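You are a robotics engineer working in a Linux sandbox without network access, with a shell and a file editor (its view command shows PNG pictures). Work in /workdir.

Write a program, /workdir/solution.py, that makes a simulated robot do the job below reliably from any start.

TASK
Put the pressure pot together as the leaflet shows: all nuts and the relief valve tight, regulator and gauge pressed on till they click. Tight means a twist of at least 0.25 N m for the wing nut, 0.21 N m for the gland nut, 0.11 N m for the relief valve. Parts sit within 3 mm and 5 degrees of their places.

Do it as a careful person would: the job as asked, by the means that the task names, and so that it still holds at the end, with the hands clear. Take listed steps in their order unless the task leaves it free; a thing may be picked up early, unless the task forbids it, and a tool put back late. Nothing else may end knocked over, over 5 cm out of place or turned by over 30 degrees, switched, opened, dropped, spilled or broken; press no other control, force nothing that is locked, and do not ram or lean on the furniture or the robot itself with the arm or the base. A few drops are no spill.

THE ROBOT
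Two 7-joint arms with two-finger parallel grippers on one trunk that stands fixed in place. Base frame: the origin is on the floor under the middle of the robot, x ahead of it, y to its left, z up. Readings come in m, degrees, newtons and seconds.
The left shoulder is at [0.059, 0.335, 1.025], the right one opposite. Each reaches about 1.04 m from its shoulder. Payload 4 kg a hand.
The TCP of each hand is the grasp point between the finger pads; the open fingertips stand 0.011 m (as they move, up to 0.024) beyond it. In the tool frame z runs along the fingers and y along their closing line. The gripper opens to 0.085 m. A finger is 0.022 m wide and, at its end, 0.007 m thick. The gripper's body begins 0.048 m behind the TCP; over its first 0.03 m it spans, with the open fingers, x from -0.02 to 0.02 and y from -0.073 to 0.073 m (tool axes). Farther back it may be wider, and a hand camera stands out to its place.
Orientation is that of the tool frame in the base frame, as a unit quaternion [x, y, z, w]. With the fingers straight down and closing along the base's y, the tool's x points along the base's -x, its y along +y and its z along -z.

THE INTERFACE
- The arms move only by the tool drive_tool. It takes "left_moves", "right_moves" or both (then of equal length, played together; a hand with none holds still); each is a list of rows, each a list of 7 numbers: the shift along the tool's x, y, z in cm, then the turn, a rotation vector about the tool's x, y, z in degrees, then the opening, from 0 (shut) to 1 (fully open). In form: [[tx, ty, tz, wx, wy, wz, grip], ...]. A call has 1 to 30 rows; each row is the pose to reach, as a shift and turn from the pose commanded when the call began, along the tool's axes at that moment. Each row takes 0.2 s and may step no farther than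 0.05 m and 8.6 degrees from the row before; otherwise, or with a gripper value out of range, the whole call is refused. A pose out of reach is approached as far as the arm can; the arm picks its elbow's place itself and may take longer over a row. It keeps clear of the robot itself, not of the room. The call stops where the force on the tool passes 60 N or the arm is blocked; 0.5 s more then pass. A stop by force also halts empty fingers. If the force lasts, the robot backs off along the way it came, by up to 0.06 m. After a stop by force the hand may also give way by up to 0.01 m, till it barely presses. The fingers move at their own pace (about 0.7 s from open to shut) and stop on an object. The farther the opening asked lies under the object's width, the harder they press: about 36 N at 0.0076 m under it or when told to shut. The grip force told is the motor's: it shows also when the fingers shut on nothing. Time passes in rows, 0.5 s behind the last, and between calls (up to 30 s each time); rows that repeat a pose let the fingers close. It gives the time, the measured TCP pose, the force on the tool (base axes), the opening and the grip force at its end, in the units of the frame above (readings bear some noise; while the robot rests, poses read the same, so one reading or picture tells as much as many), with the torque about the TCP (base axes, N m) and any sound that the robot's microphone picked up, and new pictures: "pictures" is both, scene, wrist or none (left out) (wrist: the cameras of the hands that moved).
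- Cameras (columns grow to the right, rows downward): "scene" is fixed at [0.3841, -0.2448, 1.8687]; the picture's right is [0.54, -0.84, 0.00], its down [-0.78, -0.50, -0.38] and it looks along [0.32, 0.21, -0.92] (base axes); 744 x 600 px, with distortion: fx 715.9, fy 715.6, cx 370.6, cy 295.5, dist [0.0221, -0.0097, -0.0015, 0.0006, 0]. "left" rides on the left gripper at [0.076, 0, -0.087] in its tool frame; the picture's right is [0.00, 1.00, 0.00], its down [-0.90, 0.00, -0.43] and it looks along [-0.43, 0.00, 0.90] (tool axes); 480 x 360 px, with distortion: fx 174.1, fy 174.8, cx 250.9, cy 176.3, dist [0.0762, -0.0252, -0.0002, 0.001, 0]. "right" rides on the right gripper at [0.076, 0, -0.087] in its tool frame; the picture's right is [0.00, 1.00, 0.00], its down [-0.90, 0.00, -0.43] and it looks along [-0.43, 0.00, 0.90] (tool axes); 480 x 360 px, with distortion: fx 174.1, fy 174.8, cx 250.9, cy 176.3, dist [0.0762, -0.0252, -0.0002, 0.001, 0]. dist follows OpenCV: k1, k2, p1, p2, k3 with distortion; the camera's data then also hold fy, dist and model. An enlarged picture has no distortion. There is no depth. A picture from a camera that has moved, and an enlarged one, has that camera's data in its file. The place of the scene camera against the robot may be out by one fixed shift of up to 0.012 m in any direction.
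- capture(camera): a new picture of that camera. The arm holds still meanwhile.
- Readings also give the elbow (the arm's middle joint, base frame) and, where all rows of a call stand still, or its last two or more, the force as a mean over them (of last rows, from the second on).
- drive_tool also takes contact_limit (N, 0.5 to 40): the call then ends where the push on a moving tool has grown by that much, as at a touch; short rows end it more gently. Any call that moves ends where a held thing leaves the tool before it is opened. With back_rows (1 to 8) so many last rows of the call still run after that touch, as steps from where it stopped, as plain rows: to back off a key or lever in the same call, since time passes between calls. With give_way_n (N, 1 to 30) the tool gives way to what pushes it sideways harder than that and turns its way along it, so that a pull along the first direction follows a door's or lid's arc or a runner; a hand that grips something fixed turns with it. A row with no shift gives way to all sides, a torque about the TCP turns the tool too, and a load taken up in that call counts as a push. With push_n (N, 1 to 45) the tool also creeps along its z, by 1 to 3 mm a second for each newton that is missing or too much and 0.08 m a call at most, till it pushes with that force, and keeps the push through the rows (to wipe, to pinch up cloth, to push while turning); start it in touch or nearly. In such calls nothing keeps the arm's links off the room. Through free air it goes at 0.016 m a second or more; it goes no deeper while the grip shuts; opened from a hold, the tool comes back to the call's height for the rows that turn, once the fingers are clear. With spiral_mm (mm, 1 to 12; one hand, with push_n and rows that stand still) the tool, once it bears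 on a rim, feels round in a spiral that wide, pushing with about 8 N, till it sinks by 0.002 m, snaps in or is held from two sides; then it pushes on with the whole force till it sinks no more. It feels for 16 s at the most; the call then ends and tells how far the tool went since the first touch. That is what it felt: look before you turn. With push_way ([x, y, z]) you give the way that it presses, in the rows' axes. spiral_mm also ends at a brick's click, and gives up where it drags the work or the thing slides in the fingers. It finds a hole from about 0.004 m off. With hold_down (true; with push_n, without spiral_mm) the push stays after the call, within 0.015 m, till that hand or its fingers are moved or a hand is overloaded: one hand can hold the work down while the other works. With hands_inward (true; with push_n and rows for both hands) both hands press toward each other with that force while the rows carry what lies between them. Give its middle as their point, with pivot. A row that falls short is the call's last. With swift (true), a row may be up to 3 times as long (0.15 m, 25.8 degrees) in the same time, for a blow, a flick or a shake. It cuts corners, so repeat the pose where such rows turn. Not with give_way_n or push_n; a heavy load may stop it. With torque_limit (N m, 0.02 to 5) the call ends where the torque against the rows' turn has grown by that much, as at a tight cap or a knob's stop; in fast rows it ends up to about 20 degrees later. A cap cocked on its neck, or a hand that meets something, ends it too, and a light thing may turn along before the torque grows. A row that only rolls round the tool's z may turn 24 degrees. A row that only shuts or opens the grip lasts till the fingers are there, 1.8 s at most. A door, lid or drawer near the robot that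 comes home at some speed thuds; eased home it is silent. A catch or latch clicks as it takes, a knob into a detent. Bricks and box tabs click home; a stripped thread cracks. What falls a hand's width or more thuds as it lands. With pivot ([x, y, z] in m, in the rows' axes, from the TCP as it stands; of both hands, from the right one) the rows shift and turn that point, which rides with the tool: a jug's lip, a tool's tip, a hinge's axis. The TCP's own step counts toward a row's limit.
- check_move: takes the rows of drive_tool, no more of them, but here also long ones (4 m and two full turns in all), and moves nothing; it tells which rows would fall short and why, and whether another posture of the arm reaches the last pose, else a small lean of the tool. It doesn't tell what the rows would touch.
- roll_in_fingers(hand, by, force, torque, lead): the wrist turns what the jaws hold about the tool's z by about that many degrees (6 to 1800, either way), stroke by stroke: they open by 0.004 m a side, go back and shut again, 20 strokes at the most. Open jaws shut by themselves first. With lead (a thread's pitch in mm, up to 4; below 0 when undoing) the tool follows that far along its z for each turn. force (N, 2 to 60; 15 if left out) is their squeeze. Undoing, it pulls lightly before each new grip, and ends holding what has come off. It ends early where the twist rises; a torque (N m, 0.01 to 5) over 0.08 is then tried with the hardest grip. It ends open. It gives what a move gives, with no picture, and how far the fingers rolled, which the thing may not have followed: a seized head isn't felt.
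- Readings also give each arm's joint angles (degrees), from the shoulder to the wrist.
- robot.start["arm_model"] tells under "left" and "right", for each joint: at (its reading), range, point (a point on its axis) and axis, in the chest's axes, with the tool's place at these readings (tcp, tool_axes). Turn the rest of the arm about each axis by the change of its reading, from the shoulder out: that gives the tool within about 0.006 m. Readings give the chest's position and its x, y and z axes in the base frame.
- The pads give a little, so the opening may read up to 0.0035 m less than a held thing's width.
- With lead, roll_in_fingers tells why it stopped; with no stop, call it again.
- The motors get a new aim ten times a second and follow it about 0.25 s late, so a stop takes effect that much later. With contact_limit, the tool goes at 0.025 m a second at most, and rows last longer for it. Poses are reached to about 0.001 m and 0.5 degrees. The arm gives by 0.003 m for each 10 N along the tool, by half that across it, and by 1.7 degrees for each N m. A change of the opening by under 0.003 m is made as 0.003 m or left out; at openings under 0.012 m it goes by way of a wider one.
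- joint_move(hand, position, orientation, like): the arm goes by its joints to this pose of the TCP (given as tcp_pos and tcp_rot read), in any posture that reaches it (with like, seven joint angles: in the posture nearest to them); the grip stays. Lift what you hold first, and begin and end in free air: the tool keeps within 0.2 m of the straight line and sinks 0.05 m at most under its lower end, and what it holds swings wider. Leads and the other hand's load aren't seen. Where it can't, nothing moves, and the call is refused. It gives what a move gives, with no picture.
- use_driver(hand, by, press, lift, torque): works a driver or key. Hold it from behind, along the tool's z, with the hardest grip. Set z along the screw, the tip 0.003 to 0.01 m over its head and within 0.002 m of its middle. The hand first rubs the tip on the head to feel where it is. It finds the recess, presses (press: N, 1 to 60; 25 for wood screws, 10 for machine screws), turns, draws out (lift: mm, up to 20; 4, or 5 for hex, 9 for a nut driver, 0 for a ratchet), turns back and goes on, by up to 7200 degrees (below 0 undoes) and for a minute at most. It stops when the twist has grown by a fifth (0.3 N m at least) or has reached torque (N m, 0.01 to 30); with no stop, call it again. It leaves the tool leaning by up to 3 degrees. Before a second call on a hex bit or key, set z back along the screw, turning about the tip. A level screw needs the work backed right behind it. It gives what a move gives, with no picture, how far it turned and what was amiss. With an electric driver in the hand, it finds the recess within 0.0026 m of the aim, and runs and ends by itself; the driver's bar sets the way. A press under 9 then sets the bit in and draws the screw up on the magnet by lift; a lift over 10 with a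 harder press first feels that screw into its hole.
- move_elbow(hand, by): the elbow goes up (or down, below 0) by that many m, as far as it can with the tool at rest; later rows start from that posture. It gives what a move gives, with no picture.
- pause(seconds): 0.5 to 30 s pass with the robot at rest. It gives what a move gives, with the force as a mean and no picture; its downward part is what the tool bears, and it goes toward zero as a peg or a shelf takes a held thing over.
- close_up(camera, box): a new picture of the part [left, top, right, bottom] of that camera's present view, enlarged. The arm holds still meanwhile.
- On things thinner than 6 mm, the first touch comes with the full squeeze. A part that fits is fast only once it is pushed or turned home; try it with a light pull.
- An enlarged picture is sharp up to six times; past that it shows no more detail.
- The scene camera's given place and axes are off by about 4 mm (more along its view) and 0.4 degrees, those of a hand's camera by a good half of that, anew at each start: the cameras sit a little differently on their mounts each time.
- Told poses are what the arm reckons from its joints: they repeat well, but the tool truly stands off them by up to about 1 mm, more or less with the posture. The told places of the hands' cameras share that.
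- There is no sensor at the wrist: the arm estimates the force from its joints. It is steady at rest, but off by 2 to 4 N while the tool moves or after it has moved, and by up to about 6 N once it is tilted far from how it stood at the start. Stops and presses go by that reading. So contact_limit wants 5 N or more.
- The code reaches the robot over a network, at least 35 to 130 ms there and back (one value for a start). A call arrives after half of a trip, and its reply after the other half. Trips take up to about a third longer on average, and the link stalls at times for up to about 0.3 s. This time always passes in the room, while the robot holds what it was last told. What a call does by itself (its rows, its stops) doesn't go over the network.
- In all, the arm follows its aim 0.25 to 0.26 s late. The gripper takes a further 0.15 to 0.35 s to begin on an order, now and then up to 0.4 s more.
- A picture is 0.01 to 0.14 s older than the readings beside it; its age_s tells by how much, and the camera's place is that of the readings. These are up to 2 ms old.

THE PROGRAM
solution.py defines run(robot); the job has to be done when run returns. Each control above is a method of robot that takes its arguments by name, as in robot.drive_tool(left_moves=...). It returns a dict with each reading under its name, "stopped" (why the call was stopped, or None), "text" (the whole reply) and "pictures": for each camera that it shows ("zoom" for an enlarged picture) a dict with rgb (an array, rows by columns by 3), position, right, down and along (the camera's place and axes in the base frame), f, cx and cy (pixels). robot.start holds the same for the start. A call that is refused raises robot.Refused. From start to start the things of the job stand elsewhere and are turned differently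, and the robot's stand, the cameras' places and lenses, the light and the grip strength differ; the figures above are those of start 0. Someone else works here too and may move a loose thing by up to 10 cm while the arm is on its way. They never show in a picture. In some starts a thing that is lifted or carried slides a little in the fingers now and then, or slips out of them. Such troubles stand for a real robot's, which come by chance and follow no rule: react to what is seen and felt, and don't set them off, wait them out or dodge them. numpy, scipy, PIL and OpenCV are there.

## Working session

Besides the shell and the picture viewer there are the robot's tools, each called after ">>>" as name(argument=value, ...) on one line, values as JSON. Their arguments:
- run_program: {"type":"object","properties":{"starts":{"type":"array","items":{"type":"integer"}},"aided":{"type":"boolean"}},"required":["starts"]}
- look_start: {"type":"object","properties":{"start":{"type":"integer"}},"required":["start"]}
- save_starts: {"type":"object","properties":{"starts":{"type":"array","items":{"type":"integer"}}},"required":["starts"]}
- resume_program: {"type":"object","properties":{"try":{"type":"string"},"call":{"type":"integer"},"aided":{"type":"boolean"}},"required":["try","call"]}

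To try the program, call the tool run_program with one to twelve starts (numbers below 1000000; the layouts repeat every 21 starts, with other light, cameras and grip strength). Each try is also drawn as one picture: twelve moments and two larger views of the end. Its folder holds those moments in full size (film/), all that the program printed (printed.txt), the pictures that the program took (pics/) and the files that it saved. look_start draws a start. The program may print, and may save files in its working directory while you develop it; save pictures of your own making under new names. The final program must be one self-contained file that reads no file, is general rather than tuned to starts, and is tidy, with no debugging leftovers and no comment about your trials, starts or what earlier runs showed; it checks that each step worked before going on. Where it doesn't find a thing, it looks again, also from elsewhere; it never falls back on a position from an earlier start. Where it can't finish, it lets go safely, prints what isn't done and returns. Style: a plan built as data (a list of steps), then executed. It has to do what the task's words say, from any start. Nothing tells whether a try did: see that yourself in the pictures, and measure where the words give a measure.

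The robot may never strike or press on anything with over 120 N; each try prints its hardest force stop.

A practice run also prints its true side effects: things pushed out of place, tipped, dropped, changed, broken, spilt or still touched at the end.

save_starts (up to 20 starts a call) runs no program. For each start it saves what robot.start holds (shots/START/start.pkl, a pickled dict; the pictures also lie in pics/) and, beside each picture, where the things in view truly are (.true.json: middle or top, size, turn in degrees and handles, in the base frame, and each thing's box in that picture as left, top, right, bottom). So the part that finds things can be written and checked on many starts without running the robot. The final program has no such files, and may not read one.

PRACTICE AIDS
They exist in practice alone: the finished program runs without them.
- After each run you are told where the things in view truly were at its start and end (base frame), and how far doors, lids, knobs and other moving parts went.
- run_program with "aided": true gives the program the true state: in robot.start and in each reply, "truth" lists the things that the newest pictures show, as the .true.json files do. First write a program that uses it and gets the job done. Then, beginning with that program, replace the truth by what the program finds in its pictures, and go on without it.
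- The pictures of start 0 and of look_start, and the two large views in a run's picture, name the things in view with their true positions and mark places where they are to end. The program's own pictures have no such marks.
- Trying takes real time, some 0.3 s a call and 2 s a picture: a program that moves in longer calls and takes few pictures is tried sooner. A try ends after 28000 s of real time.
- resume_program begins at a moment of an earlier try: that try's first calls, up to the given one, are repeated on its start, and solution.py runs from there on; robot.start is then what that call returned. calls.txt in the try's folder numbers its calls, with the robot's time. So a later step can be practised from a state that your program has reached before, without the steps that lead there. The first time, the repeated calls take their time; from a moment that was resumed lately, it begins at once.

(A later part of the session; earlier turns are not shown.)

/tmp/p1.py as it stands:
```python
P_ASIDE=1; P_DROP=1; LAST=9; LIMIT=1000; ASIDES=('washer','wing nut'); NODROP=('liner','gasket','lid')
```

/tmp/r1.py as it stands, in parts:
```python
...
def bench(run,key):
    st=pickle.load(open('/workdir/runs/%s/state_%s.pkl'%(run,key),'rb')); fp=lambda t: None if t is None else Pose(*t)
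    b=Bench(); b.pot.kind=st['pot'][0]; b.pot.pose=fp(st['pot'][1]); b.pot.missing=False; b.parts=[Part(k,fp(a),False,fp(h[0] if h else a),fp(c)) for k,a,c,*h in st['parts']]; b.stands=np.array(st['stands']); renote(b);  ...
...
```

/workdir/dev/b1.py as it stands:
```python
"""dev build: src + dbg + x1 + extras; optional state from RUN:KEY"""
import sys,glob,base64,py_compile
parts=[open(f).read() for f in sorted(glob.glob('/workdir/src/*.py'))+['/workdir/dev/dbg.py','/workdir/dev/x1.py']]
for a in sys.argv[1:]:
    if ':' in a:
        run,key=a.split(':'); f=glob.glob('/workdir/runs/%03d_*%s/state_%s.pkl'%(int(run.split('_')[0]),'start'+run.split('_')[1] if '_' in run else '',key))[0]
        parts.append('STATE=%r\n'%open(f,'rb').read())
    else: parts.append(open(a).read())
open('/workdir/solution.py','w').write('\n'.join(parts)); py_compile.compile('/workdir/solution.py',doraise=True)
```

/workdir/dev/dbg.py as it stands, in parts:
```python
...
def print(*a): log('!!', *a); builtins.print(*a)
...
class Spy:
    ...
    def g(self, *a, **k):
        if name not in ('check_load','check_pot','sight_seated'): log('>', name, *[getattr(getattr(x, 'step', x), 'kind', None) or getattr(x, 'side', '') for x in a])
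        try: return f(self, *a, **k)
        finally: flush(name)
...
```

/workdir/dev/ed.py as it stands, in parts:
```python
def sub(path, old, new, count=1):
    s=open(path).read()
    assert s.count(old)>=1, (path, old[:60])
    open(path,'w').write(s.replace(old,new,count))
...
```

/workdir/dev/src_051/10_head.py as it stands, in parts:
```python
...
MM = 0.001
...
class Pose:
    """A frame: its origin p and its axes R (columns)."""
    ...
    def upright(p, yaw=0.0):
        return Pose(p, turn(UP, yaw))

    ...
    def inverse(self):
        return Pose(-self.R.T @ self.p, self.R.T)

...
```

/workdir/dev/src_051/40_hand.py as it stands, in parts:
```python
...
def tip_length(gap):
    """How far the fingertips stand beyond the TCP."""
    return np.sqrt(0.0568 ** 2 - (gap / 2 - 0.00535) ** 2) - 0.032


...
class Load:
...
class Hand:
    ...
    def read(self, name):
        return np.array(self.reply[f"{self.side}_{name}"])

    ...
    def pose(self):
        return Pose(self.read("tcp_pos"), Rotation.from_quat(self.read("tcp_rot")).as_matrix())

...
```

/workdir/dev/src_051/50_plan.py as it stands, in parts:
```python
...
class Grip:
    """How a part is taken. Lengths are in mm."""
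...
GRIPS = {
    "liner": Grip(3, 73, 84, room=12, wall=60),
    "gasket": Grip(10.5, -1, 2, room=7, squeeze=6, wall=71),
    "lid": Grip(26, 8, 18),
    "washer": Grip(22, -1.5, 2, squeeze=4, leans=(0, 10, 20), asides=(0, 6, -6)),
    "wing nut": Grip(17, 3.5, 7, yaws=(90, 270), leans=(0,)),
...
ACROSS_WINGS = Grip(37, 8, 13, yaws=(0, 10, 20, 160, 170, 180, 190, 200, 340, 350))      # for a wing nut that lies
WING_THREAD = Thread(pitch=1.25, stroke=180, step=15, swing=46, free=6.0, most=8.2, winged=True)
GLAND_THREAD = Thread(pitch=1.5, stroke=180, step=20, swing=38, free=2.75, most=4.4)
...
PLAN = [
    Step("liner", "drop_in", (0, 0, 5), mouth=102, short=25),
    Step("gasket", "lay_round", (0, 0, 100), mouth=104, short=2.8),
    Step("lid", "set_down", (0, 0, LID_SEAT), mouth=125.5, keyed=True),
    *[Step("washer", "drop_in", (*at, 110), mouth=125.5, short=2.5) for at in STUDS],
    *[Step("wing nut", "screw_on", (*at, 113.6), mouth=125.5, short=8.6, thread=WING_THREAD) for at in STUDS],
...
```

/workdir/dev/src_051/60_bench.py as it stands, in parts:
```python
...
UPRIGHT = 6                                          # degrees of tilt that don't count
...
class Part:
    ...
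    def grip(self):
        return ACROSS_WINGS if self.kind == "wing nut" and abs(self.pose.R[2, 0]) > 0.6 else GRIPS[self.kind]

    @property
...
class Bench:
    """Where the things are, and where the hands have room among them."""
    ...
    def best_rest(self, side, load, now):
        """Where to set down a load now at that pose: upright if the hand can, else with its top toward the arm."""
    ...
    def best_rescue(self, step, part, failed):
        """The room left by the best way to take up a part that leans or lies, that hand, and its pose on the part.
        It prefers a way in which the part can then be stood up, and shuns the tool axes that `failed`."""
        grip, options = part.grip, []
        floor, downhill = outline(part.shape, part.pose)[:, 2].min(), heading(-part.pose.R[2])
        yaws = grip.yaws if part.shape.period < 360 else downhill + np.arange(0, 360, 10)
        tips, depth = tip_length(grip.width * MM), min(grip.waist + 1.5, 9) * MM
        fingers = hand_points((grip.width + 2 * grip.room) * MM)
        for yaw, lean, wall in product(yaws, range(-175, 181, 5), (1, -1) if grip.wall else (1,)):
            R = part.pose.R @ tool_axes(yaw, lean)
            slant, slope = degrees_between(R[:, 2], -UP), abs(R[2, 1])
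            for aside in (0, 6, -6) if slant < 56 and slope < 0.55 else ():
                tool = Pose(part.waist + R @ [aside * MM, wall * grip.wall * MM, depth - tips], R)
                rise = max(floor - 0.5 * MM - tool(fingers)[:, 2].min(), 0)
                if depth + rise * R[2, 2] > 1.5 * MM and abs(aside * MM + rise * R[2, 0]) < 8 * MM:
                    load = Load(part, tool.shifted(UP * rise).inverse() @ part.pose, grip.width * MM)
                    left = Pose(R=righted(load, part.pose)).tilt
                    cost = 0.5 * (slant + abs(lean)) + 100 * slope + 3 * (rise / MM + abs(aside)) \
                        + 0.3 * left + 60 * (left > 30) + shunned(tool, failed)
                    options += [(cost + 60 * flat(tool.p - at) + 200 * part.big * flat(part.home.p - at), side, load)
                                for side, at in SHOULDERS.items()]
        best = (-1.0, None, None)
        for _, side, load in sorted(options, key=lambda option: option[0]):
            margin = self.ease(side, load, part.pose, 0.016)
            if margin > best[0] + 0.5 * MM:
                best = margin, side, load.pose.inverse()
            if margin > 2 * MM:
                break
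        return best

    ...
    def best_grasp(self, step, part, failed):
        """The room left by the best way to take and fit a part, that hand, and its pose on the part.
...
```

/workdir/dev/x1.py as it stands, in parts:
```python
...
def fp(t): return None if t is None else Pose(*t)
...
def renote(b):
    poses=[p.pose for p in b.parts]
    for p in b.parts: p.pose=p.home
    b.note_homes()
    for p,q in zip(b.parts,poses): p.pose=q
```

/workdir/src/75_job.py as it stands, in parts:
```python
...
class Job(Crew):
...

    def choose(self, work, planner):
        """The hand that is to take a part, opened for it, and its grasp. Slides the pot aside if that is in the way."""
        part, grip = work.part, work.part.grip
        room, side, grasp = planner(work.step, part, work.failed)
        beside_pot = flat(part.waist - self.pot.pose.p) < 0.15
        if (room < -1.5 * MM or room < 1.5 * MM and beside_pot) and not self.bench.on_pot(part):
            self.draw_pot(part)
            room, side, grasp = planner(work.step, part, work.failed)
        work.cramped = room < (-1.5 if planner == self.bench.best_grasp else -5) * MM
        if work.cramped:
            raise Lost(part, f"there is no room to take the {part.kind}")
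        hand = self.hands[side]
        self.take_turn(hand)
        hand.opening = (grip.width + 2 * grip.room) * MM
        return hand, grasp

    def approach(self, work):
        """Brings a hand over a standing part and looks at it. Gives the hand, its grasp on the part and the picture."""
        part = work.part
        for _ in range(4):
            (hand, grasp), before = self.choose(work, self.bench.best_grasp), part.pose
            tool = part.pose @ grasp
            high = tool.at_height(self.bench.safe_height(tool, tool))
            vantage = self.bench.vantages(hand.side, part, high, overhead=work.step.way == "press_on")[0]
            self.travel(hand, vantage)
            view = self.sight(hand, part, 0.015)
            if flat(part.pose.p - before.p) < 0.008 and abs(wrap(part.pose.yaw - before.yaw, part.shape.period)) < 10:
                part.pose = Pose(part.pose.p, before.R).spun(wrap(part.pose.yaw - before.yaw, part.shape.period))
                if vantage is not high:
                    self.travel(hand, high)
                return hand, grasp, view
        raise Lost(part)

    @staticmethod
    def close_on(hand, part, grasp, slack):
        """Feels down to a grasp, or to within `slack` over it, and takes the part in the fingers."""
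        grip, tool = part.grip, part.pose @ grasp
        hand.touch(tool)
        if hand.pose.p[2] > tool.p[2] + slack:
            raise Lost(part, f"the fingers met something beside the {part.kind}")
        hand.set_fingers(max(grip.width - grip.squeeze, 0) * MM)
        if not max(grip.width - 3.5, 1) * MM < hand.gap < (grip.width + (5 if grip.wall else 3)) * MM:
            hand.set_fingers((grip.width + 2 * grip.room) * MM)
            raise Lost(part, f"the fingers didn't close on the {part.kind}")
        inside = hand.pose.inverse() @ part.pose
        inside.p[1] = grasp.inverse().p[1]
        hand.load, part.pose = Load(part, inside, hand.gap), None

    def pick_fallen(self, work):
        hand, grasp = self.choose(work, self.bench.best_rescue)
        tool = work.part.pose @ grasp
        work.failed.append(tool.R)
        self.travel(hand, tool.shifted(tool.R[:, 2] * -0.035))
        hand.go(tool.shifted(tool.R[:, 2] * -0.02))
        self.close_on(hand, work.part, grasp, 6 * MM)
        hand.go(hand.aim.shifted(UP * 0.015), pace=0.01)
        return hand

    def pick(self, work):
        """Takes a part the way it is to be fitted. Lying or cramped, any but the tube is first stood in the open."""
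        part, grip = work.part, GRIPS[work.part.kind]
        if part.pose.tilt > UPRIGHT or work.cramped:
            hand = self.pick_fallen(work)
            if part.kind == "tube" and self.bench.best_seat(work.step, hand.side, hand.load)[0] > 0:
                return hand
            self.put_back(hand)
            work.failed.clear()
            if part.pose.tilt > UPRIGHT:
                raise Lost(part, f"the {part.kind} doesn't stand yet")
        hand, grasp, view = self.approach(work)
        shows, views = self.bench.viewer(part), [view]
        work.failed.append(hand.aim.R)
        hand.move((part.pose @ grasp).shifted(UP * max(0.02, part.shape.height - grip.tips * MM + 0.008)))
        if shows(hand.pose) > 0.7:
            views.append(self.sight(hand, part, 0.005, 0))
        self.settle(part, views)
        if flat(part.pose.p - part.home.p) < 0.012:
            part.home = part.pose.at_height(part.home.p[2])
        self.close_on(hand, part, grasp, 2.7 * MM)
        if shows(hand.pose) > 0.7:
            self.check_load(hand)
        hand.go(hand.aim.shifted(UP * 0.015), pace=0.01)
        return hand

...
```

>>> run_program(starts=[203,205,206,207,208,209], aided=true)

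```text
start 203: the program ran to its end; ended at 1286 s after 742 calls; force stops 0; side effects: none; picture: runs/052_start203/film.png
truly, at the start (base frame, m): pressure pot middle [0.761, 0.02, 0.803], turned -77.0 degrees; pot liner middle [0.796, -0.203, 0.787], turned -115.0 degrees; lid gasket middle [0.761, -0.416, 0.754], turned -108.0 degrees; pot lid middle [0.766, 0.27, 0.757], turned -73.0 degrees; pick-up tube middle [0.587, 0.42, 0.824], turned -93.0 degrees; clamp washer middle [0.554, -0.191, 0.758], turned -94.0 degrees; clamp washer middle [0.549, -0.256, 0.758], turned -94.0 degrees; clamp washer middle [0.544, -0.321, 0.758], turned -94.0 degrees; wing nut middle [0.609, -0.196, 0.758], turned -94.0 degrees; wing nut middle [0.604, -0.26, 0.758], turned -94.0 degrees; wing nut middle [0.599, -0.325, 0.758], turned -94.0 degrees; gland nut middle [0.583, 0.357, 0.756], turned -93.0 degrees; relief valve middle [0.58, 0.305, 0.766], turned -93.0 degrees; air regulator middle [0.578, 0.256, 0.777], turned -93.0 degrees; air gauge middle [0.574, 0.19, 0.766], turned -93.0 degrees; fittings block middle [0.58, 0.3, 0.762], turned -93.0 degrees
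truly, at the end (base frame, m): pressure pot middle [0.575, -0.02, 0.803], turned -79.0 degrees; pot liner middle [0.575, -0.019, 0.792], turned -106.0 degrees; lid gasket middle [0.574, -0.02, 0.842], turned -66.0 degrees; pot lid middle [0.575, -0.02, 0.861], turned -78.0 degrees; pick-up tube middle [0.587, 0.42, 0.824], turned -93.0 degrees; clamp washer middle [0.656, -0.003, 0.852], turned -93.0 degrees; clamp washer middle [0.52, 0.043, 0.852], turned -49.0 degrees; clamp washer middle [0.548, -0.098, 0.852], turned -137.0 degrees; wing nut middle [0.635, -0.011, 0.86], turned -63.0 degrees; wing nut middle [0.604, -0.26, 0.758], turned -94.0 degrees; wing nut middle [0.599, -0.325, 0.758], turned -94.0 degrees; gland nut middle [0.583, 0.357, 0.756], turned -93.0 degrees; relief valve middle [0.58, 0.305, 0.766], turned -93.0 degrees; air regulator middle [0.578, 0.256, 0.777], turned -93.0 degrees; air gauge middle [0.574, 0.19, 0.766], turned -93.0 degrees; fittings block middle [0.58, 0.3, 0.762], turned -93.0 degrees
trouble: the washer slipped out of the fingers
trouble: the washer slid in the fingers
trouble: the washer slipped out of the fingers
trouble: the washer slipped out of the fingers
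trouble: the wing nut slipped out of the fingers
trouble: there is no room to take the wing nut
trouble: the fingers didn't close on the wing nut
trouble: the fingers didn't close on the wing nut
trouble: the fingers didn't close on the wing nut
trouble: there is no room to take the wing nut
trouble: the fingers didn't close on the wing nut
trouble: the fingers didn't close on the wing nut
trouble: the fingers didn't close on the wing nut
trouble: the fingers didn't close on the wing nut
trouble: the fingers met something beside the wing nut
trouble: the fingers met something beside the wing nut
FAILED

start 205: the program ran to its end; ended at 1844 s after 1004 calls; force stops 0; side effects: none; picture: runs/052_start205/film.png
truly, at the start (base frame, m): pressure pot middle [0.714, -0.023, 0.803], turned -95.0 degrees; pot liner middle [0.743, -0.218, 0.787], turned -87.0 degrees; lid gasket middle [0.758, -0.423, 0.754], turned -73.0 degrees; pot lid middle [0.799, 0.267, 0.757], turned -91.0 degrees; pick-up tube middle [0.57, 0.37, 0.824], turned -81.0 degrees; clamp washer middle [0.559, -0.184, 0.758], turned -96.0 degrees; clamp washer middle [0.552, -0.249, 0.758], turned -96.0 degrees; clamp washer middle [0.545, -0.314, 0.758], turned -96.0 degrees; wing nut middle [0.614, -0.19, 0.758], turned -96.0 degrees; wing nut middle [0.606, -0.255, 0.758], turned -96.0 degrees; wing nut middle [0.599, -0.32, 0.758], turned -96.0 degrees; gland nut middle [0.581, 0.308, 0.756], turned -81.0 degrees; relief valve middle [0.589, 0.257, 0.766], turned -81.0 degrees; air regulator middle [0.597, 0.209, 0.777], turned -81.0 degrees; air gauge middle [0.607, 0.143, 0.766], turned -81.0 degrees; fittings block middle [0.59, 0.252, 0.762], turned -81.0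 degrees
truly, at the end (base frame, m): pressure pot middle [0.564, 0.006, 0.803], turned -112.0 degrees; pot liner middle [0.564, 0.006, 0.792], turned -48.0 degrees; lid gasket middle [0.563, 0.007, 0.842], turned -65.0 degrees; pot lid middle [0.564, 0.006, 0.861], turned -112.0 degrees; pick-up tube middle [0.57, 0.37, 0.824], turned -81.0 degrees; clamp washer middle [0.642, -0.025, 0.852], turned -127.0 degrees; clamp washer middle [0.553, 0.088, 0.852], turned -143.0 degrees; clamp washer middle [0.498, -0.045, 0.852], turned -160.0 degrees; wing nut middle [0.641, -0.024, 0.864], turned -19.0 degrees; wing nut middle [0.552, 0.089, 0.864], turned 45.0 degrees; wing nut middle [0.516, -0.037, 0.86], turned -54.0 degrees; gland nut middle [0.581, 0.308, 0.756], turned -81.0 degrees; relief valve middle [0.589, 0.257, 0.766], turned -81.0 degrees; air regulator middle [0.597, 0.209, 0.777], turned -81.0 degrees; air gauge middle [0.607, 0.143, 0.766], turned -81.0 degrees; fittings block middle [0.59, 0.252, 0.762], turned -81.0 degrees
trouble: the washer slipped out of the fingers
trouble: the washer slipped out of the fingers
trouble: the washer slipped out of the fingers
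trouble: the wing nut slipped out of the fingers
trouble: there is no room to take the wing nut
trouble: the fingers didn't close on the wing nut
trouble: the fingers didn't close on the wing nut
trouble: the fingers didn't close on the wing nut
trouble: there is no room to take the wing nut
trouble: the wing nut slipped out of the fingers
trouble: the wing nut slipped out of the fingers
trouble: there is no room to take the wing nut
trouble: the fingers met something beside the wing nut
trouble: there is no room to take the wing nut
trouble: the fingers didn't close on the wing nut
trouble: there is no room to take the wing nut
trouble: the fingers met something beside the wing nut
FAILED

start 206: the program ran to its end; ended at 1927 s after 1034 calls; force stops 0; side effects: none; picture: runs/052_start206/film.png
truly, at the start (base frame, m): pressure pot middle [0.764, 0.017, 0.803], turned -93.0 degrees; pot liner middle [0.869, -0.199, 0.787], turned -75.0 degrees; lid gasket middle [0.748, -0.393, 0.754], turned -87.0 degrees; pot lid middle [0.764, 0.289, 0.757], turned -104.0 degrees; pick-up tube middle [0.584, 0.376, 0.824], turned -90.0 degrees; clamp washer middle [0.543, -0.2, 0.758], turned -83.0 degrees; clamp washer middle [0.551, -0.264, 0.758], turned -83.0 degrees; clamp washer middle [0.56, -0.329, 0.758], turned -83.0 degrees; wing nut middle [0.598, -0.193, 0.758], turned -83.0 degrees; wing nut middle [0.606, -0.257, 0.758], turned -83.0 degrees; wing nut middle [0.614, -0.322, 0.758], turned -83.0 degrees; gland nut middle [0.583, 0.313, 0.756], turned -90.0 degrees; relief valve middle [0.583, 0.261, 0.766], turned -90.0 degrees; air regulator middle [0.583, 0.213, 0.777], turned -90.0 degrees; air gauge middle [0.583, 0.146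, 0.766], turned -90.0 degrees; fittings block middle [0.583, 0.256, 0.762], turned -90.0 degrees
truly, at the end (base frame, m): pressure pot middle [0.551, -0.008, 0.803], turned -118.0 degrees; pot liner middle [0.551, -0.006, 0.792], turned -80.0 degrees; lid gasket middle [0.55, -0.008, 0.842], turned -70.0 degrees; pot lid middle [0.552, -0.008, 0.861], turned -118.0 degrees; pick-up tube middle [0.584, 0.376, 0.824], turned -90.0 degrees; clamp washer middle [0.625, -0.047, 0.852], turned -133.0 degrees; clamp washer middle [0.549, 0.075, 0.852], turned -88.0 degrees; clamp washer middle [0.481, -0.052, 0.852], turned -40.0 degrees; wing nut middle [0.624, -0.047, 0.864], turned -65.0 degrees; wing nut middle [0.549, 0.075, 0.864], turned 19.0 degrees; wing nut middle [0.481, -0.052, 0.864], turned 123.0 degrees; gland nut middle [0.583, 0.313, 0.756], turned -90.0 degrees; relief valve middle [0.583, 0.261, 0.766], turned -90.0 degrees; air regulator middle [0.583, 0.213, 0.777], turned -90.0 degrees; air gauge middle [0.583, 0.146, 0.766], turned -90.0 degrees; fittings block middle [0.583, 0.256, 0.762], turned -90.0 degrees
trouble: the washer slipped out of the fingers
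trouble: the washer slipped out of the fingers
trouble: the washer slipped out of the fingers
trouble: the washer slipped out of the fingers
trouble: the wing nut slipped out of the fingers
trouble: there is no room to take the wing nut
trouble: the wing nut slipped out of the fingers
trouble: the wing nut slipped out of the fingers
trouble: there is no room to take the wing nut
trouble: the fingers didn't close on the wing nut
trouble: there is no room to take the wing nut
trouble: the fingers met something beside the wing nut
trouble: there is no room to take the wing nut
trouble: the fingers met something beside the wing nut
trouble: there is no room to take the wing nut
FAILED

start 207: the program ran to its end; ended at 1802 s after 1004 calls; force stops 0; side effects: none; picture: runs/052_start207/film.png
truly, at the start (base frame, m): pressure pot middle [0.68, -0.018, 0.803], turned -82.0 degrees; pot liner middle [0.755, -0.213, 0.787], turned -85.0 degrees; lid gasket middle [0.827, -0.379, 0.754], turned -85.0 degrees; pot lid middle [0.826, 0.257, 0.757], turned -85.0 degrees; pick-up tube middle [0.595, 0.432, 0.824], turned -75.0 degrees; clamp washer middle [0.558, -0.212, 0.758], turned -84.0 degrees; clamp washer middle [0.564, -0.277, 0.758], turned -84.0 degrees; clamp washer middle [0.571, -0.342, 0.758], turned -84.0 degrees; wing nut middle [0.612, -0.207, 0.758], turned -84.0 degrees; wing nut middle [0.619, -0.271, 0.758], turned -84.0 degrees; wing nut middle [0.626, -0.336, 0.758], turned -84.0 degrees; gland nut middle [0.611, 0.371, 0.756], turned -75.0 degrees; relief valve middle [0.625, 0.321, 0.766], turned -75.0 degrees; air regulator middle [0.637, 0.274, 0.777], turned -75.0 degrees; air gauge middle [0.655, 0.21, 0.766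], turned -75.0 degrees; nut board middle [0.592, -0.274, 0.748], turned -84.0 degrees
truly, at the end (base frame, m): pressure pot middle [0.558, -0.006, 0.803], turned -109.0 degrees; pot liner middle [0.558, -0.007, 0.792], turned -166.0 degrees; lid gasket middle [0.557, -0.005, 0.842], turned -33.0 degrees; pot lid middle [0.559, -0.007, 0.861], turned -109.0 degrees; pick-up tube middle [0.595, 0.432, 0.824], turned -75.0 degrees; clamp washer middle [0.637, -0.033, 0.852], turned -151.0 degrees; clamp washer middle [0.542, 0.075, 0.852], turned 61.0 degrees; clamp washer middle [0.496, -0.06, 0.852], turned -126.0 degrees; wing nut middle [0.637, -0.033, 0.864], turned -94.0 degrees; wing nut middle [0.542, 0.076, 0.864], turned 41.0 degrees; wing nut middle [0.555, -0.48, 0.75], turned 164.0 degrees; gland nut middle [0.611, 0.371, 0.756], turned -75.0 degrees; relief valve middle [0.625, 0.321, 0.766], turned -75.0 degrees; air regulator middle [0.637, 0.274, 0.777], turned -75.0 degrees; air gauge middle [0.655, 0.21, 0.766], turned -75.0 degrees; fittings block middle [0.626, 0.316, 0.762], turned -75.0 degrees
trouble: the washer slipped out of the fingers
trouble: the washer slipped out of the fingers
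trouble: the washer slid in the fingers
trouble: the washer slipped out of the fingers
trouble: the wing nut slipped out of the fingers
trouble: there is no room to take the wing nut
trouble: the wing nut slipped out of the fingers
trouble: the wing nut slipped out of the fingers
trouble: there is no room to take the wing nut
trouble: the fingers didn't close on the wing nut
trouble: the fingers didn't close on the wing nut
trouble: the fingers didn't close on the wing nut
trouble: the fingers didn't close on the wing nut
trouble: the fingers didn't close on the wing nut
trouble: the fingers didn't close on the wing nut
trouble: there is no room to take the wing nut
FAILED

start 208: the program ran to its end; ended at 1304 s after 751 calls; force stops 0; side effects: none; picture: runs/052_start208/film.png
truly, at the start (base frame, m): pressure pot middle [0.763, -0.016, 0.803], turned -101.0 degrees; pot liner middle [0.765, -0.219, 0.787], turned -87.0 degrees; lid gasket middle [0.806, -0.386, 0.754], turned -86.0 degrees; pot lid middle [0.757, 0.216, 0.757], turned -93.0 degrees; pick-up tube middle [0.604, 0.43, 0.824], turned -95.0 degrees; clamp washer middle [0.587, -0.193, 0.758], turned -88.0 degrees; clamp washer middle [0.59, -0.258, 0.758], turned -88.0 degrees; clamp washer middle [0.592, -0.323, 0.758], turned -88.0 degrees; wing nut middle [0.642, -0.191, 0.758], turned -88.0 degrees; wing nut middle [0.645, -0.256, 0.758], turned -88.0 degrees; wing nut middle [0.647, -0.321, 0.758], turned -88.0 degrees; gland nut middle [0.599, 0.367, 0.756], turned -95.0 degrees; relief valve middle [0.595, 0.315, 0.766], turned -95.0 degrees; air regulator middle [0.591, 0.267, 0.777], turned -95.0 degrees; air gauge middle [0.586, 0.201, 0.766], turned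 -95.0 degrees; fittings block middle [0.595, 0.31, 0.762], turned -95.0 degrees
truly, at the end (base frame, m): pressure pot middle [0.576, 0.0, 0.803], turned -100.0 degrees; pot liner middle [0.576, -0.001, 0.792], turned 5.0 degrees; lid gasket middle [0.576, 0.0, 0.842], turned 10.0 degrees; pot lid middle [0.577, 0.0, 0.861], turned -100.0 degrees; pick-up tube middle [0.604, 0.43, 0.824], turned -95.0 degrees; clamp washer middle [0.657, -0.015, 0.852], turned -100.0 degrees; clamp washer middle [0.548, 0.078, 0.852], turned -71.0 degrees; clamp washer middle [0.522, -0.063, 0.852], turned -29.0 degrees; wing nut middle [0.64, -0.027, 0.86], turned -55.0 degrees; wing nut middle [0.645, -0.256, 0.758], turned -88.0 degrees; wing nut middle [0.647, -0.321, 0.758], turned -88.0 degrees; gland nut middle [0.599, 0.367, 0.756], turned -95.0 degrees; relief valve middle [0.595, 0.315, 0.766], turned -95.0 degrees; air regulator middle [0.591, 0.267, 0.777], turned -95.0 degrees; air gauge middle [0.586, 0.201, 0.766], turned -95.0 degrees; fittings block middle [0.595, 0.31, 0.762], turned -95.0 degrees
trouble: the washer slipped out of the fingers
trouble: the washer slipped out of the fingers
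trouble: the washer slipped out of the fingers
trouble: the washer slipped out of the fingers
trouble: the washer slipped out of the fingers
trouble: the fingers didn't close on the washer
trouble: the wing nut slipped out of the fingers
trouble: the fingers met something beside the wing nut
trouble: the fingers didn't close on the wing nut
trouble: there is no room to take the wing nut
trouble: the fingers met something beside the wing nut
trouble: there is no room to take the wing nut
trouble: the fingers met something beside the wing nut
trouble: there is no room to take the wing nut
trouble: the fingers met something beside the wing nut
trouble: there is no room to take the wing nut
trouble: the fingers met something beside the wing nut
trouble: there is no room to take the wing nut
FAILED

start 209: the program ran to its end; ended at 1875 s after 1003 calls; force stops 0; side effects: none; picture: runs/052_start209/film.png
truly, at the start (base frame, m): pressure pot middle [0.695, -0.003, 0.803], turned -82.0 degrees; pot liner middle [0.818, -0.215, 0.787], turned -93.0 degrees; lid gasket middle [0.817, -0.414, 0.754], turned -78.0 degrees; pot lid middle [0.762, 0.263, 0.757], turned -79.0 degrees; pick-up tube middle [0.585, 0.429, 0.824], turned -88.0 degrees; clamp washer middle [0.551, -0.207, 0.758], turned -88.0 degrees; clamp washer middle [0.554, -0.272, 0.758], turned -88.0 degrees; clamp washer middle [0.556, -0.337, 0.758], turned -88.0 degrees; wing nut middle [0.606, -0.205, 0.758], turned -88.0 degrees; wing nut middle [0.609, -0.27, 0.758], turned -88.0 degrees; wing nut middle [0.611, -0.335, 0.758], turned -88.0 degrees; gland nut middle [0.587, 0.366, 0.756], turned -88.0 degrees; relief valve middle [0.589, 0.314, 0.766], turned -88.0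 degrees; air regulator middle [0.59, 0.265, 0.777], turned -88.0 degrees; air gauge middle [0.592, 0.199, 0.766], turned -88.0 degrees; nut board middle [0.582, -0.271, 0.748], turned -88.0 degrees
truly, at the end (base frame, m): pressure pot middle [0.556, -0.007, 0.803], turned -113.0 degrees; pot liner middle [0.555, -0.007, 0.792], turned -83.0 degrees; lid gasket middle [0.555, -0.007, 0.842], turned -131.0 degrees; pot lid middle [0.556, -0.007, 0.861], turned -113.0 degrees; pick-up tube middle [0.585, 0.429, 0.824], turned -88.0 degrees; clamp washer middle [0.632, -0.039, 0.852], turned -154.0 degrees; clamp washer middle [0.545, 0.075, 0.852], turned -70.0 degrees; clamp washer middle [0.49, -0.058, 0.852], turned -143.0 degrees; wing nut middle [0.632, -0.039, 0.864], turned -96.0 degrees; wing nut middle [0.545, 0.075, 0.864], turned -140.0 degrees; wing nut middle [0.513, -0.043, 0.86], turned 126.0 degrees; gland nut middle [0.587, 0.366, 0.756], turned -88.0 degrees; relief valve middle [0.589, 0.314, 0.766], turned -88.0 degrees; air regulator middle [0.59, 0.265, 0.777], turned -88.0 degrees; air gauge middle [0.592, 0.199, 0.766], turned -88.0 degrees; fittings block middle [0.589, 0.309, 0.762], turned -88.0 degrees
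trouble: the lid slipped out of the fingers
trouble: the washer slipped out of the fingers
trouble: the washer slipped out of the fingers
trouble: the washer slipped out of the fingers
trouble: the wing nut slipped out of the fingers
trouble: there is no room to take the wing nut
trouble: the wing nut isn't where it was
trouble: the wing nut slipped out of the fingers
trouble: the wing nut slipped out of the fingers
trouble: there is no room to take the wing nut
trouble: the fingers didn't close on the wing nut
trouble: the fingers didn't close on the wing nut
trouble: the fingers didn't close on the wing nut
trouble: the fingers didn't close on the wing nut
trouble: the fingers didn't close on the wing nut
trouble: the fingers didn't close on the wing nut
trouble: the fingers met something beside the wing nut
FAILED
```

```bash
cd /workdir; for s in 203 209; do echo "== $s"; L=$(grep -n "DROP wing" runs/052_start$s/log.txt | tail -1 | cut -d: -f1); tail -n +$L runs/052_start$s/log.txt | awk '/^> pick_fallen/{p=1} /^!!/{print; p=0; next} /DROP|made out/{print; next} p&&/^  #/{print}' | cut -c1-150 | head -44; done; grep -n "def hand_points" -A16 src/40_hand.py; sed -n '/"wing nut": Shape/,/"tube"/p' src/20_shapes.py
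```

```text
== 203
DROP wing nut aside (633.8 -14.2 897.8) yaw 26.4 tilt 0.1
!! trouble: the wing nut slipped out of the fingers
  made out wing nut q0.69 (633.7 -14.4 850.5) yaw 26.4 tilt 0.0 TRUE+0.3+0.4-0.0 t0
!! trouble: there is no room to take the wing nut
  made out wing nut q0.70 (633.7 -14.3 850.3) yaw 26.8 tilt 0.0 TRUE+0.3+0.3+0.2 t0
  #507 t831 r n21  (641.5 -30.7 928.3) yaw158.9 ln15.3 F 1 -1 0 Mz -0.11 gap27.5/0 q25,56,42,-35 
  #508 t834 r n8  (644.6 -35.7 925.5) yaw116.9 ln20.1 F 0 -0 -1 Mz -0.13 gap27.5/0 q23,57,40,-73 
  #509 t834 r n1  (643.8 -34.6 909.4) yaw117.1 ln20.1 F -0 0 -1 Mz -0.23 gap27.5/0 q24,58,43,-72 
  #510 t835 r n1  (641.7 -30.7 895.8) yaw117.1 ln20.1 F 1 -1 0 Mz -0.08 gap27.5/0 q24,58,45,-71 
  #511 t837 r n1 con=7 (639.5 -26.1 880.6) yaw116.9 ln20.1 F -1 -4 6 Mz -0.17 gap27.2/0 q25,58,47,-70 
  #512 t838 r n1  (639.2 -25.6 880.8) yaw116.8 ln20.0 F 0 -2 1 Mz -0.15 gap27.5/0 q25,58,47,-71 
  #513 t839 r n1  (639.8 -25.5 884.0) yaw116.8 ln20.0 F 2 -3 6 Mz -0.14 gap4.1/33 q25,58,47,-71 
  #514 t841 r n1  (639.4 -25.4 883.9) yaw116.9 ln20.0 F 0 -1 0 Mz -0.18 gap26.9/0 q25,58,46,-71 
!! trouble: the fingers didn't close on the wing nut
  made out wing nut q0.65 (632.6 -13.3 850.0) yaw 26.3 tilt 0.0 TRUE+0.4+0.3+0.5 t0
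!! trouble: the fingers didn't close on the wing nut
  made out wing nut q0.71 (632.8 -12.9 850.5) yaw 26.5 tilt 0.0 TRUE+0.2-0.1-0.0 t0
!! trouble: the fingers didn't close on the wing nut
  made out wing nut q0.70 (633.3 -12.7 850.6) yaw 26.3 tilt 0.0 TRUE+0.7+0.7-0.1 t0
!! trouble: there is no room to take the wing nut
  made out wing nut q0.72 (633.7 -12.7 850.5) yaw 26.4 tilt 0.0 TRUE+0.3+0.7+0.0 t0
  #602 t1023 r n21  (640.4 -25.9 928.6) yaw153.1 ln11.9 F 2 -1 -2 Mz -0.02 gap27.2/0 q24,55,42,-45 
  #603 t1025 r n7  (642.6 -29.6 925.5) yaw116.6 ln15.0 F 1 -0 -1 Mz -0.07 gap27.2/0 q24,56,42,-78 
  #604 t1026 r n1  (642.5 -29.4 910.4) yaw116.7 ln15.1 F 1 -1 -1 Mz -0.15 gap27.2/0 q24,56,44,-77 
  #605 t1027 r n1  (640.3 -26.2 896.4) yaw116.6 ln15.0 F 1 -0 -2 Mz -0.15 gap27.2/0 q25,56,46,-76 
  #606 t1028 r n1 con=7 (638.6 -23.0 881.9) yaw116.7 ln15.0 F -1 -2 1 Mz -0.16 gap26.9/0 q25,57,47,-76 STOP-force row 1 
  #607 t1030 r n1  (639.3 -23.1 884.7) yaw116.6 ln15.0 F 0 -1 2 Mz -0.17 gap4.1/33 q25,57,47,-76 
  #608 t1031 r n1  (638.7 -23.2 881.9) yaw116.6 ln15.0 F 0 -1 -1 Mz -0.15 gap26.9/0 q25,57,46,-76 
!! trouble: the fingers didn't close on the wing nut
  made out wing nut q0.72 (633.6 -12.0 850.3) yaw 27.3 tilt 0.0 TRUE+0.4+0.0+0.2 t0
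!! trouble: the fingers didn't close on the wing nut
  made out wing nut q0.70 (634.1 -11.9 850.5) yaw 26.9 tilt 0.0 TRUE-0.1-0.1-0.0 t0
!! trouble: the fingers didn't close on the wing nut
  made out wing nut q0.74 (633.9 -11.7 850.4) yaw 27.3 tilt 0.0 TRUE+0.1+0.7+0.1 t0
!! trouble: the fingers didn't close on the wing nut
  made out wing nut q0.70 (634.8 -11.3 850.3) yaw 27.4 tilt 0.0 TRUE+0.2+0.3+0.2 t0
!! trouble: the fingers met something beside the wing nut
  made out wing nut q0.72 (634.9 -11.2 850.7) yaw 27.3 tilt 0.0 TRUE+0.1+0.2-0.2 t0
!! trouble: the fingers met something beside the wing nut
== 209
DROP wing nut aside (511.3 -42.2 896.7) yaw -142.4 tilt 0.3
!! trouble: the wing nut slipped out of the fingers
  made out wing nut q0.67 (511.3 -42.7 850.1) yaw 36.0 tilt 0.0 TRUE-0.3-0.3+0.4 t0
!! trouble: there is no room to take the wing nut
  made out wing nut q0.67 (511.2 -42.6 850.2) yaw 37.3 tilt 0.0 TRUE-0.2-0.4+0.3 t0
  #823 t1520 r n18  (430.3 -500.0 1019.6) yaw-180.0 ln0.2 F -1 0 -2 Mz 0.03 gap85.2/0 q0,16,94,35 
  #824 t1524 l n16  (497.8 -27.6 924.3) yaw127.3 ln14.6 F 0 -1 2 Mz -0.13 gap26.8/0 q23,33,89,6 
  #826 t1526 l n1  (499.9 -27.4 910.0) yaw127.2 ln14.7 F 0 -0 1 Mz -0.02 gap26.8/0 q24,35,90,5 
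  #827 t1526 l n1  (502.0 -30.5 895.2) yaw127.3 ln14.7 F 2 -1 1 Mz -0.04 gap26.8/0 q24,36,90,5 
  #828 t1528 l n1 con=7 (504.8 -33.0 881.7) yaw127.3 ln14.8 F 0 -1 3 Mz 0.20 gap26.8/0 q24,38,90,5 STOP-force row 1 
  #829 t1530 l n1  (505.3 -33.7 884.2) yaw127.3 ln15.0 F -1 -0 6 Mz 0.01 gap4.0/37 q25,37,90,5 
  #830 t1531 l n1  (505.2 -33.5 884.1) yaw127.4 ln14.9 F 1 -1 0 Mz 0.03 gap26.8/0 q24,37,90,5 
!! trouble: the fingers didn't close on the wing nut
  made out wing nut q0.70 (513.2 -43.8 849.9) yaw 36.2 tilt 0.0 TRUE-0.2-0.2+0.6 t0
!! trouble: the fingers didn't close on the wing nut
  made out wing nut q0.69 (512.7 -43.9 850.0) yaw 36.4 tilt 0.0 TRUE-0.7-0.1+0.5 t0
!! trouble: the fingers didn't close on the wing nut
  made out wing nut q0.69 (513.0 -43.6 850.0) yaw 35.5 tilt 0.0 TRUE-1.0-0.4+0.5 t0
!! trouble: the fingers didn't close on the wing nut
  made out wing nut q0.67 (513.0 -43.8 850.0) yaw 36.1 tilt 0.0 TRUE+0.0-0.2+0.5 t0
!! trouble: the fingers didn't close on the wing nut
  made out wing nut q0.67 (513.2 -44.0 849.9) yaw 35.2 tilt 0.0 TRUE-0.2-0.0+0.6 t0
!! trouble: the fingers didn't close on the wing nut
  made out wing nut q0.66 (513.3 -43.4 850.0) yaw 35.4 tilt 0.0 TRUE-0.3+0.4+0.5 t0
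!! trouble: the fingers met something beside the wing nut
40:def hand_points(gap):
41-    """Points all over the hand, in the tool's frame."""
42-    points = []
43-    for low, high in hand_boxes(gap):
44-        pitch = 0.007 if high[2] > -0.09 else 0.016
45-        grid = np.stack(np.meshgrid(*[np.linspace(a, b, 2 + int((b - a) / pitch)) for a, b in zip(low, high)]), -1)
46-        grid = grid.reshape(-1, 3)
47-        points.append(grid[np.any(np.isclose(grid, low) | np.isclose(grid, high), 1)])
48-    return np.vstack(points)
49-
50-
51-def behind_boxes(boxes, points, eye):
52-    ray = eye - points
53-    ray = np.where(np.abs(ray) < 1e-9, 1e-9, ray)
54-    a, b = (boxes[:, None, 0] - points) / ray, (boxes[:, None, 1] - points) / ray
55-    return np.any(np.maximum(np.minimum(a, b).max(2), 0) < np.minimum(np.maximum(a, b).min(2), 1), 0)
56-
    "wing nut": Shape(
        np.vstack([ring(10.3, 4.31, DARKER, n=48), ring(11, 7.9, ANY)]),
        [(0, 0, 8.5, 0, 10.4)] + [(0, y, 2.2, 4, 19) for y in (-17, -14, -11, 11, 14, 17)],
        wings(), period=180.0),
    "tube": Shape(
```

```bash
cd /workdir && grep -n "\.grip\b" src/*.py | cut -c1-140; python3 - <<'E'
exec(open('dev/ed.py').read())
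sub(P,'''WING_THREAD =''','''BY_WING = Grip(4.4, 11.5, 20.5, yaws=(90, 270), asides=(6, -6))                          # and for one that is hemmed in
WING_THREAD =''')
sub(B,'''        return ACROSS_WINGS if self.kind == "wing nut" and abs(self.pose.R[2, 0]) > 0.6 else GRIPS[self.kind]
''','''        """How it is taken where it leans, lies or is hemmed in."""
        if self.kind == "wing nut" and self.pose.tilt < UPRIGHT:
            return BY_WING
        return ACROSS_WINGS if self.kind == "wing nut" and abs(self.pose.R[2, 0]) > 0.6 else GRIPS[self.kind]
''')
sub(B,'''            for aside in (0, 6, -6) if slant < 56''','''            for aside in sorted({*grip.asides, 6, -6}) if slant < 56''')
sub(J,'''    def choose(self, work, planner):''','''    def choose(self, work, planner, grip):''')
sub(J,'''        part, grip = work.part, work.part.grip
        room, side''','''        part = work.part
        room, side''')
sub(J,'''self.choose(work, self.bench.best_grasp), part.pose''','''self.choose(work, self.bench.best_grasp, GRIPS[part.kind]), part.pose''')
sub(J,'''    def close_on(hand, part, grasp, slack):''','''    def close_on(hand, part, grip, grasp, slack):''')
sub(J,'''        grip, tool = part.grip, part.pose @ grasp
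''','''        tool = part.pose @ grasp
''')
sub(J,'''self.choose(work, self.bench.best_rescue)''','''self.choose(work, self.bench.best_rescue, work.part.grip)''')
sub(J,'''self.close_on(hand, work.part, grasp, 6 * MM)''','''self.close_on(hand, work.part, work.part.grip, grasp, 6 * MM)''')
sub(J,'''self.close_on(hand, part, grasp, 2.7 * MM)''','''self.close_on(hand, part, grip, grasp, 2.7 * MM)''')
E
awk 'length>120 {print FILENAME": "FNR": "length}' src/*; sed -n '/^def wings/,/^$/p' src/20_shapes.py
cat > /tmp/t_w.py <<'E'
import glob,sys,os,time
os.chdir('/tmp')
src='\n'.join(open(f).read() for f in sorted(glob.glob('/workdir/src/*.py')))
exec(src); import pickle
exec(open('/workdir/dev/x1.py').read())
for f,i,p,yaw in [('203',6,(633.7,-14.4),26.4),('209',8,(511.3,-42.7),36),('208',6,(640,-27),35),('205',8,(516,-37),36)]:
    st=pickle.load(open('/workdir/runs/052_start%s/state_%d.pkl'%(f,i),'rb'))
    b=Bench(); b.pot.kind=st['pot'][0]; b.pot.pose=fp(st['pot'][1]); b.pot.missing=False
    b.parts=[Part(k,fp(a),False,fp(h[0]),fp(c)) for k,a,c,*h in st['parts']]; renote(b)
    part=[q for q in b.parts if q.kind=='wing nut' and not q.seat][0]; part.pose=Pose.upright(np.array([*p,850])*MM,yaw)
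    t=time.time(); room,side,g=b.best_rescue(PLAN[i],part,[]); print(f,'room %.1f'%(room*1000),side,np.round(g.p*1000,1),'lean %.0f'%(180-g.tilt),'tips',np.round(g((0,0,tip_length(0.0044)))*1000,1),'%.1fs'%(time.time()-t), 'normal %.1f'%(b.best_grasp(PLAN[i],part,[])[0]*1000))
    load=Load(part,g.inverse(),0.0041); r=b.best_rest(side,load,part.pose); print('   rest',np.round(r.p*1000),r.tilt)
E
OMP_NUM_THREADS=1 OPENBLAS_NUM_THREADS=1 python3 /tmp/t_w.py; for s in 203 209 208 205; do grep "=== state [68] " runs/052_start$s/log.txt | tr '\n' ' '; echo; done
```

```text
src/60_bench.py:45:        return self.pose(UP * self.grip.waist * MM)
src/60_bench.py:318:        grip, options = part.grip, []
src/75_job.py:143:        part, grip = work.part, work.part.grip
src/75_job.py:177:        grip, tool = part.grip, part.pose @ grasp
def wings():
    corners = [(15, 4), (19, 14), (15, 19.7), (10, 18)]
    return np.vstack([line((x, s * r0, z0), (x, s * r1, z1), (x, 0, 0), ANY, n=5)
                      for s in (1, -1) for x in (2, -2) for (r0, z0), (r1, z1) in zip(corners, corners[1:])])

203 room 5.1 right [ 0.  -6.  36.2] lean 0 tips [ 0.  -6.  11.5] 0.1s normal -1.7
   rest [ 570. -460.  740.] 0.0
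209 room 5.1 right [ 0.   6.  36.2] lean 0 tips [ 0.   6.  11.5] 0.0s normal -2.0
   rest [ 555. -480.  740.] 0.0
208 room 5.2 right [ 0.   6.  36.2] lean 0 tips [ 0.   6.  11.5] 0.0s normal -2.7
   rest [ 570. -460.  740.] 0.0
205 room 5.1 right [-0.   6.  36.2] lean 0 tips [-0.   6.  11.5] 0.1s normal -1.8
   rest [ 555. -460.  740.] 0.0
=== state 6 after call 448 
=== state 6 after call 423 === state 8 after call 761 
=== state 6 after call 491 
=== state 6 after call 407 === state 8 after call 820 
```

```bash
cd /workdir && printf "P_ASIDE=1; P_DROP=1; LAST=7; LIMIT=400; ASIDES=('washer','wing nut'); NODROP=('liner','gasket','lid')\n" > /tmp/p1.py
python3 dev/b1.py 052_203:6 /tmp/p1.py dev/slip2.py
```

```text
(no output)
```

>>> resume_program(try="052_start203", call=448, aided=true)

```text
start 203: the program ran to its end; ended at 1088 s after 190 calls; force stops 0; side effects: none; picture: runs/053_start203/film.png
truly, at the start (base frame, m): pressure pot middle [0.761, 0.02, 0.803], turned -77.0 degrees; pot liner middle [0.796, -0.203, 0.787], turned -115.0 degrees; lid gasket middle [0.761, -0.416, 0.754], turned -108.0 degrees; pot lid middle [0.766, 0.27, 0.757], turned -73.0 degrees; pick-up tube middle [0.587, 0.42, 0.824], turned -93.0 degrees; clamp washer middle [0.554, -0.191, 0.758], turned -94.0 degrees; clamp washer middle [0.549, -0.256, 0.758], turned -94.0 degrees; clamp washer middle [0.544, -0.321, 0.758], turned -94.0 degrees; wing nut middle [0.609, -0.196, 0.758], turned -94.0 degrees; wing nut middle [0.604, -0.26, 0.758], turned -94.0 degrees; wing nut middle [0.599, -0.325, 0.758], turned -94.0 degrees; gland nut middle [0.583, 0.357, 0.756], turned -93.0 degrees; relief valve middle [0.58, 0.305, 0.766], turned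 -93.0 degrees; air regulator middle [0.578, 0.256, 0.777], turned -93.0 degrees; air gauge middle [0.574, 0.19, 0.766], turned -93.0 degrees; fittings block middle [0.58, 0.3, 0.762], turned -93.0 degrees
truly, at the end (base frame, m): pressure pot middle [0.573, -0.001, 0.803], turned -93.0 degrees; pot lid middle [0.574, 0.0, 0.862], turned -93.0 degrees; pick-up tube middle [0.587, 0.42, 0.824], turned -93.0 degrees; clamp washer middle [0.656, -0.005, 0.851], turned -108.0 degrees; clamp washer middle [0.536, 0.074, 0.853], turned -64.0 degrees; clamp washer middle [0.528, -0.07, 0.853], turned -151.0 degrees; wing nut middle [0.656, -0.006, 0.863], turned -18.0 degrees; wing nut middle [0.604, -0.26, 0.758], turned -94.0 degrees; wing nut middle [0.599, -0.325, 0.758], turned -94.0 degrees; gland nut middle [0.583, 0.357, 0.756], turned -93.0 degrees; relief valve middle [0.58, 0.305, 0.766], turned -93.0 degrees; air regulator middle [0.578, 0.256, 0.777], turned -93.0 degrees; air gauge middle [0.574, 0.19, 0.766], turned -93.0 degrees; fittings block middle [0.58, 0.3, 0.762], turned -93.0 degrees; nut board middle [0.577, -0.258, 0.748], turned -94.0 degrees; gasket rest middle [0.762, -0.416, 0.746], turned -108.0 degrees
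trouble: the wing nut slipped out of the fingers
trouble: there is no room to take the wing nut
```

```bash
cd /workdir; d=$(ls -d runs/053*); grep "DROP\|!!\|made out\|^> \|RESULT\|FAIL" $d/log.txt | cut -c1-140; awk '/^> pick_fallen/{p=1} /^> line_up/{p=0} p' $d/log.txt | cut -c1-150 | head -40
```

```text
> screw_on wing nut
> pick wing nut
> line_up right wing nut 
> carry right 
DROP wing nut aside (634.6 -14.2 897.1) yaw 26.2 tilt 0.0
!! trouble: the wing nut slipped out of the fingers
> recover
> search
> examine wing nut 
  made out wing nut q0.71 (634.2 -14.3 850.3) yaw 26.3 tilt 0.0 TRUE-0.2+0.3+0.2 t0
> screw_on wing nut
> pick wing nut
!! trouble: there is no room to take the wing nut
> recover
> search
> examine wing nut 
  made out wing nut q0.70 (634.0 -14.3 850.7) yaw 25.5 tilt 0.0 TRUE-0.0+0.3-0.2 t0
> screw_on wing nut
> pick wing nut
> pick_fallen wing nut
> put_back right
> line_up right wing nut 
> carry right 
> tighten wing nut  
> inspect wing nut
RESULT 6 wing nut ok 185
> pick_fallen wing nut
  #63 t832 r n21  (636.3 -18.8 926.9) yaw139.5 ln0.1 F -0 -0 -1 Mz -0.14 gap13.9/0 q37,55,42,-60 
  #64 t834 r n5  (636.4 -19.4 925.8) yaw115.6 ln0.3 F 1 -0 -1 Mz -0.14 gap13.9/0 q38,56,43,-82 
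  #65 t834 r n1  (636.7 -19.5 921.9) yaw115.6 ln0.1 F 0 -0 -1 Mz -0.14 gap13.9/0 q38,56,43,-82 
  #66 t835 r n1  (636.4 -19.4 907.3) yaw115.6 ln0.1 F 0 -1 -1 Mz -0.24 gap13.9/0 q38,56,45,-82 
  #67 t837 r n1 con=7 (635.9 -19.7 886.5) yaw115.6 ln0.0 F -0 -1 0 Mz -0.13 gap13.9/0 q38,57,48,-81 
  #68 t838 r n1  (636.0 -19.9 886.7) yaw115.6 ln0.0 F 0 -1 1 Mz -0.13 gap4.1/33 q38,57,48,-81 
  #69 t839 r n2  (637.1 -20.2 902.1) yaw115.6 ln0.1 F 2 -1 -1 Mz -0.11 gap4.1/33 q38,56,46,-82 
> put_back right
  #70 t840 r n1  (636.3 -19.9 931.5) yaw115.6 ln0.0 F 0 0 -0 Mz 0.02 gap4.1/34 q38,55,42,-82 
  #71 t844 r n14  (575.3 -462.1 931.4) yaw165.2 ln0.2 F 0 0 -0 Mz -0.17 gap4.1/33 q-2,36,79,10 
  #72 t845 r n5  (574.9 -461.7 820.9) yaw165.1 ln0.3 F 1 -2 -1 Mz -0.01 gap4.1/34 q-3,44,87,13 
  #73 t846 r n1  (575.0 -461.7 813.0) yaw165.1 ln0.2 F 1 -1 -1 Mz -0.11 gap4.1/33 q-3,45,87,13 
  #74 t847 r n1  (576.2 -461.7 803.4) yaw165.1 ln0.3 F 0 -1 -1 Mz -0.12 gap4.1/33 q-4,46,87,13 
  #75 t849 r n1 con=7 (575.5 -462.2 776.3) yaw165.1 ln0.3 F 2 0 -0 Mz 0.09 gap4.1/33 q-4,48,88,14 STOP-force row 1 
  #76 t850 r n1  (575.6 -462.2 776.3) yaw165.1 ln0.3 F 2 1 -1 Mz 0.09 gap16.0/0 q-4,48,88,14 
  #77 t851 r n1  (575.1 -461.5 806.5) yaw165.2 ln0.2 F 2 -0 -0 Mz 0.15 gap16.0/0 q-4,45,87,13 
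  #78 t853 r n1  (575.5 -461.6 833.1) yaw165.1 ln0.1 F 0 0 -2 Mz -0.17 gap26.9/0 q-3,43,86,12 
  #79 t854 r n1  (570.3 -459.5 832.8) yaw165.1 ln0.4 F 1 -0 -1 Mz -0.07 gap26.9/0 q-3,43,87,12 
  scan 0.98
  fit12 locate wing nut (569.7 -460.9 741.0) yaw 74.9 tilt 0.0 q0.85 d+0.4+0.1+1.0 TRUE-0.7-0.1-1.0 y+0 t0
  #82 t856 r n2  (569.1 -461.5 792.8) yaw164.6 ln0.2 F 1 -0 1 Mz -0.11 gap26.9/0 q-4,46,89,13 
  scan 0.98
  fit13 locate wing nut (569.7 -460.9 741.1) yaw 75.4 tilt 0.0 q0.87 d-0.0-0.0+0.1 TRUE-0.7-0.1-1.1 y-0 t0
  fit14 settle wing nut (569.8 -460.9 741.3) yaw 75.2 tilt 0.0 q0.86 d+0.1-0.0+0.2 TRUE-0.8-0.1-1.3 y-0 t0
  fit15 settle wing nut (569.1 -460.7 740.0) yaw 75.5 tilt 0.0 q0.88 d-0.7+0.2+0.0 TRUE-0.1-0.3-0.0 y-0 t0
  #85 t860 r n1 con=7 (568.4 -460.9 768.1) yaw165.4 ln0.2 F 1 -1 -2 Mz -0.03 gap26.9/0 q-4,48,90,14 
  #86 t861 r n1  (568.3 -460.9 769.0) yaw165.6 ln0.1 F 1 -1 -2 Mz -0.01 gap16.7/37 q-5,48,90,14 
  tries 0.85 0.85 0.85
  fit16 check_load wing nut (568.6 -461.2 740.0) yaw 75.5 tilt 0.0 q0.85 d-0.3-0.0+0.0 TRUE+0.4+0.2-0.0 y-1 t0
  #89 t864 r n2  (569.2 -460.7 783.7) yaw165.6 ln0.1 F -0 -1 -1 Mz -0.06 gap16.7/37 q-4,47,89,14 
```

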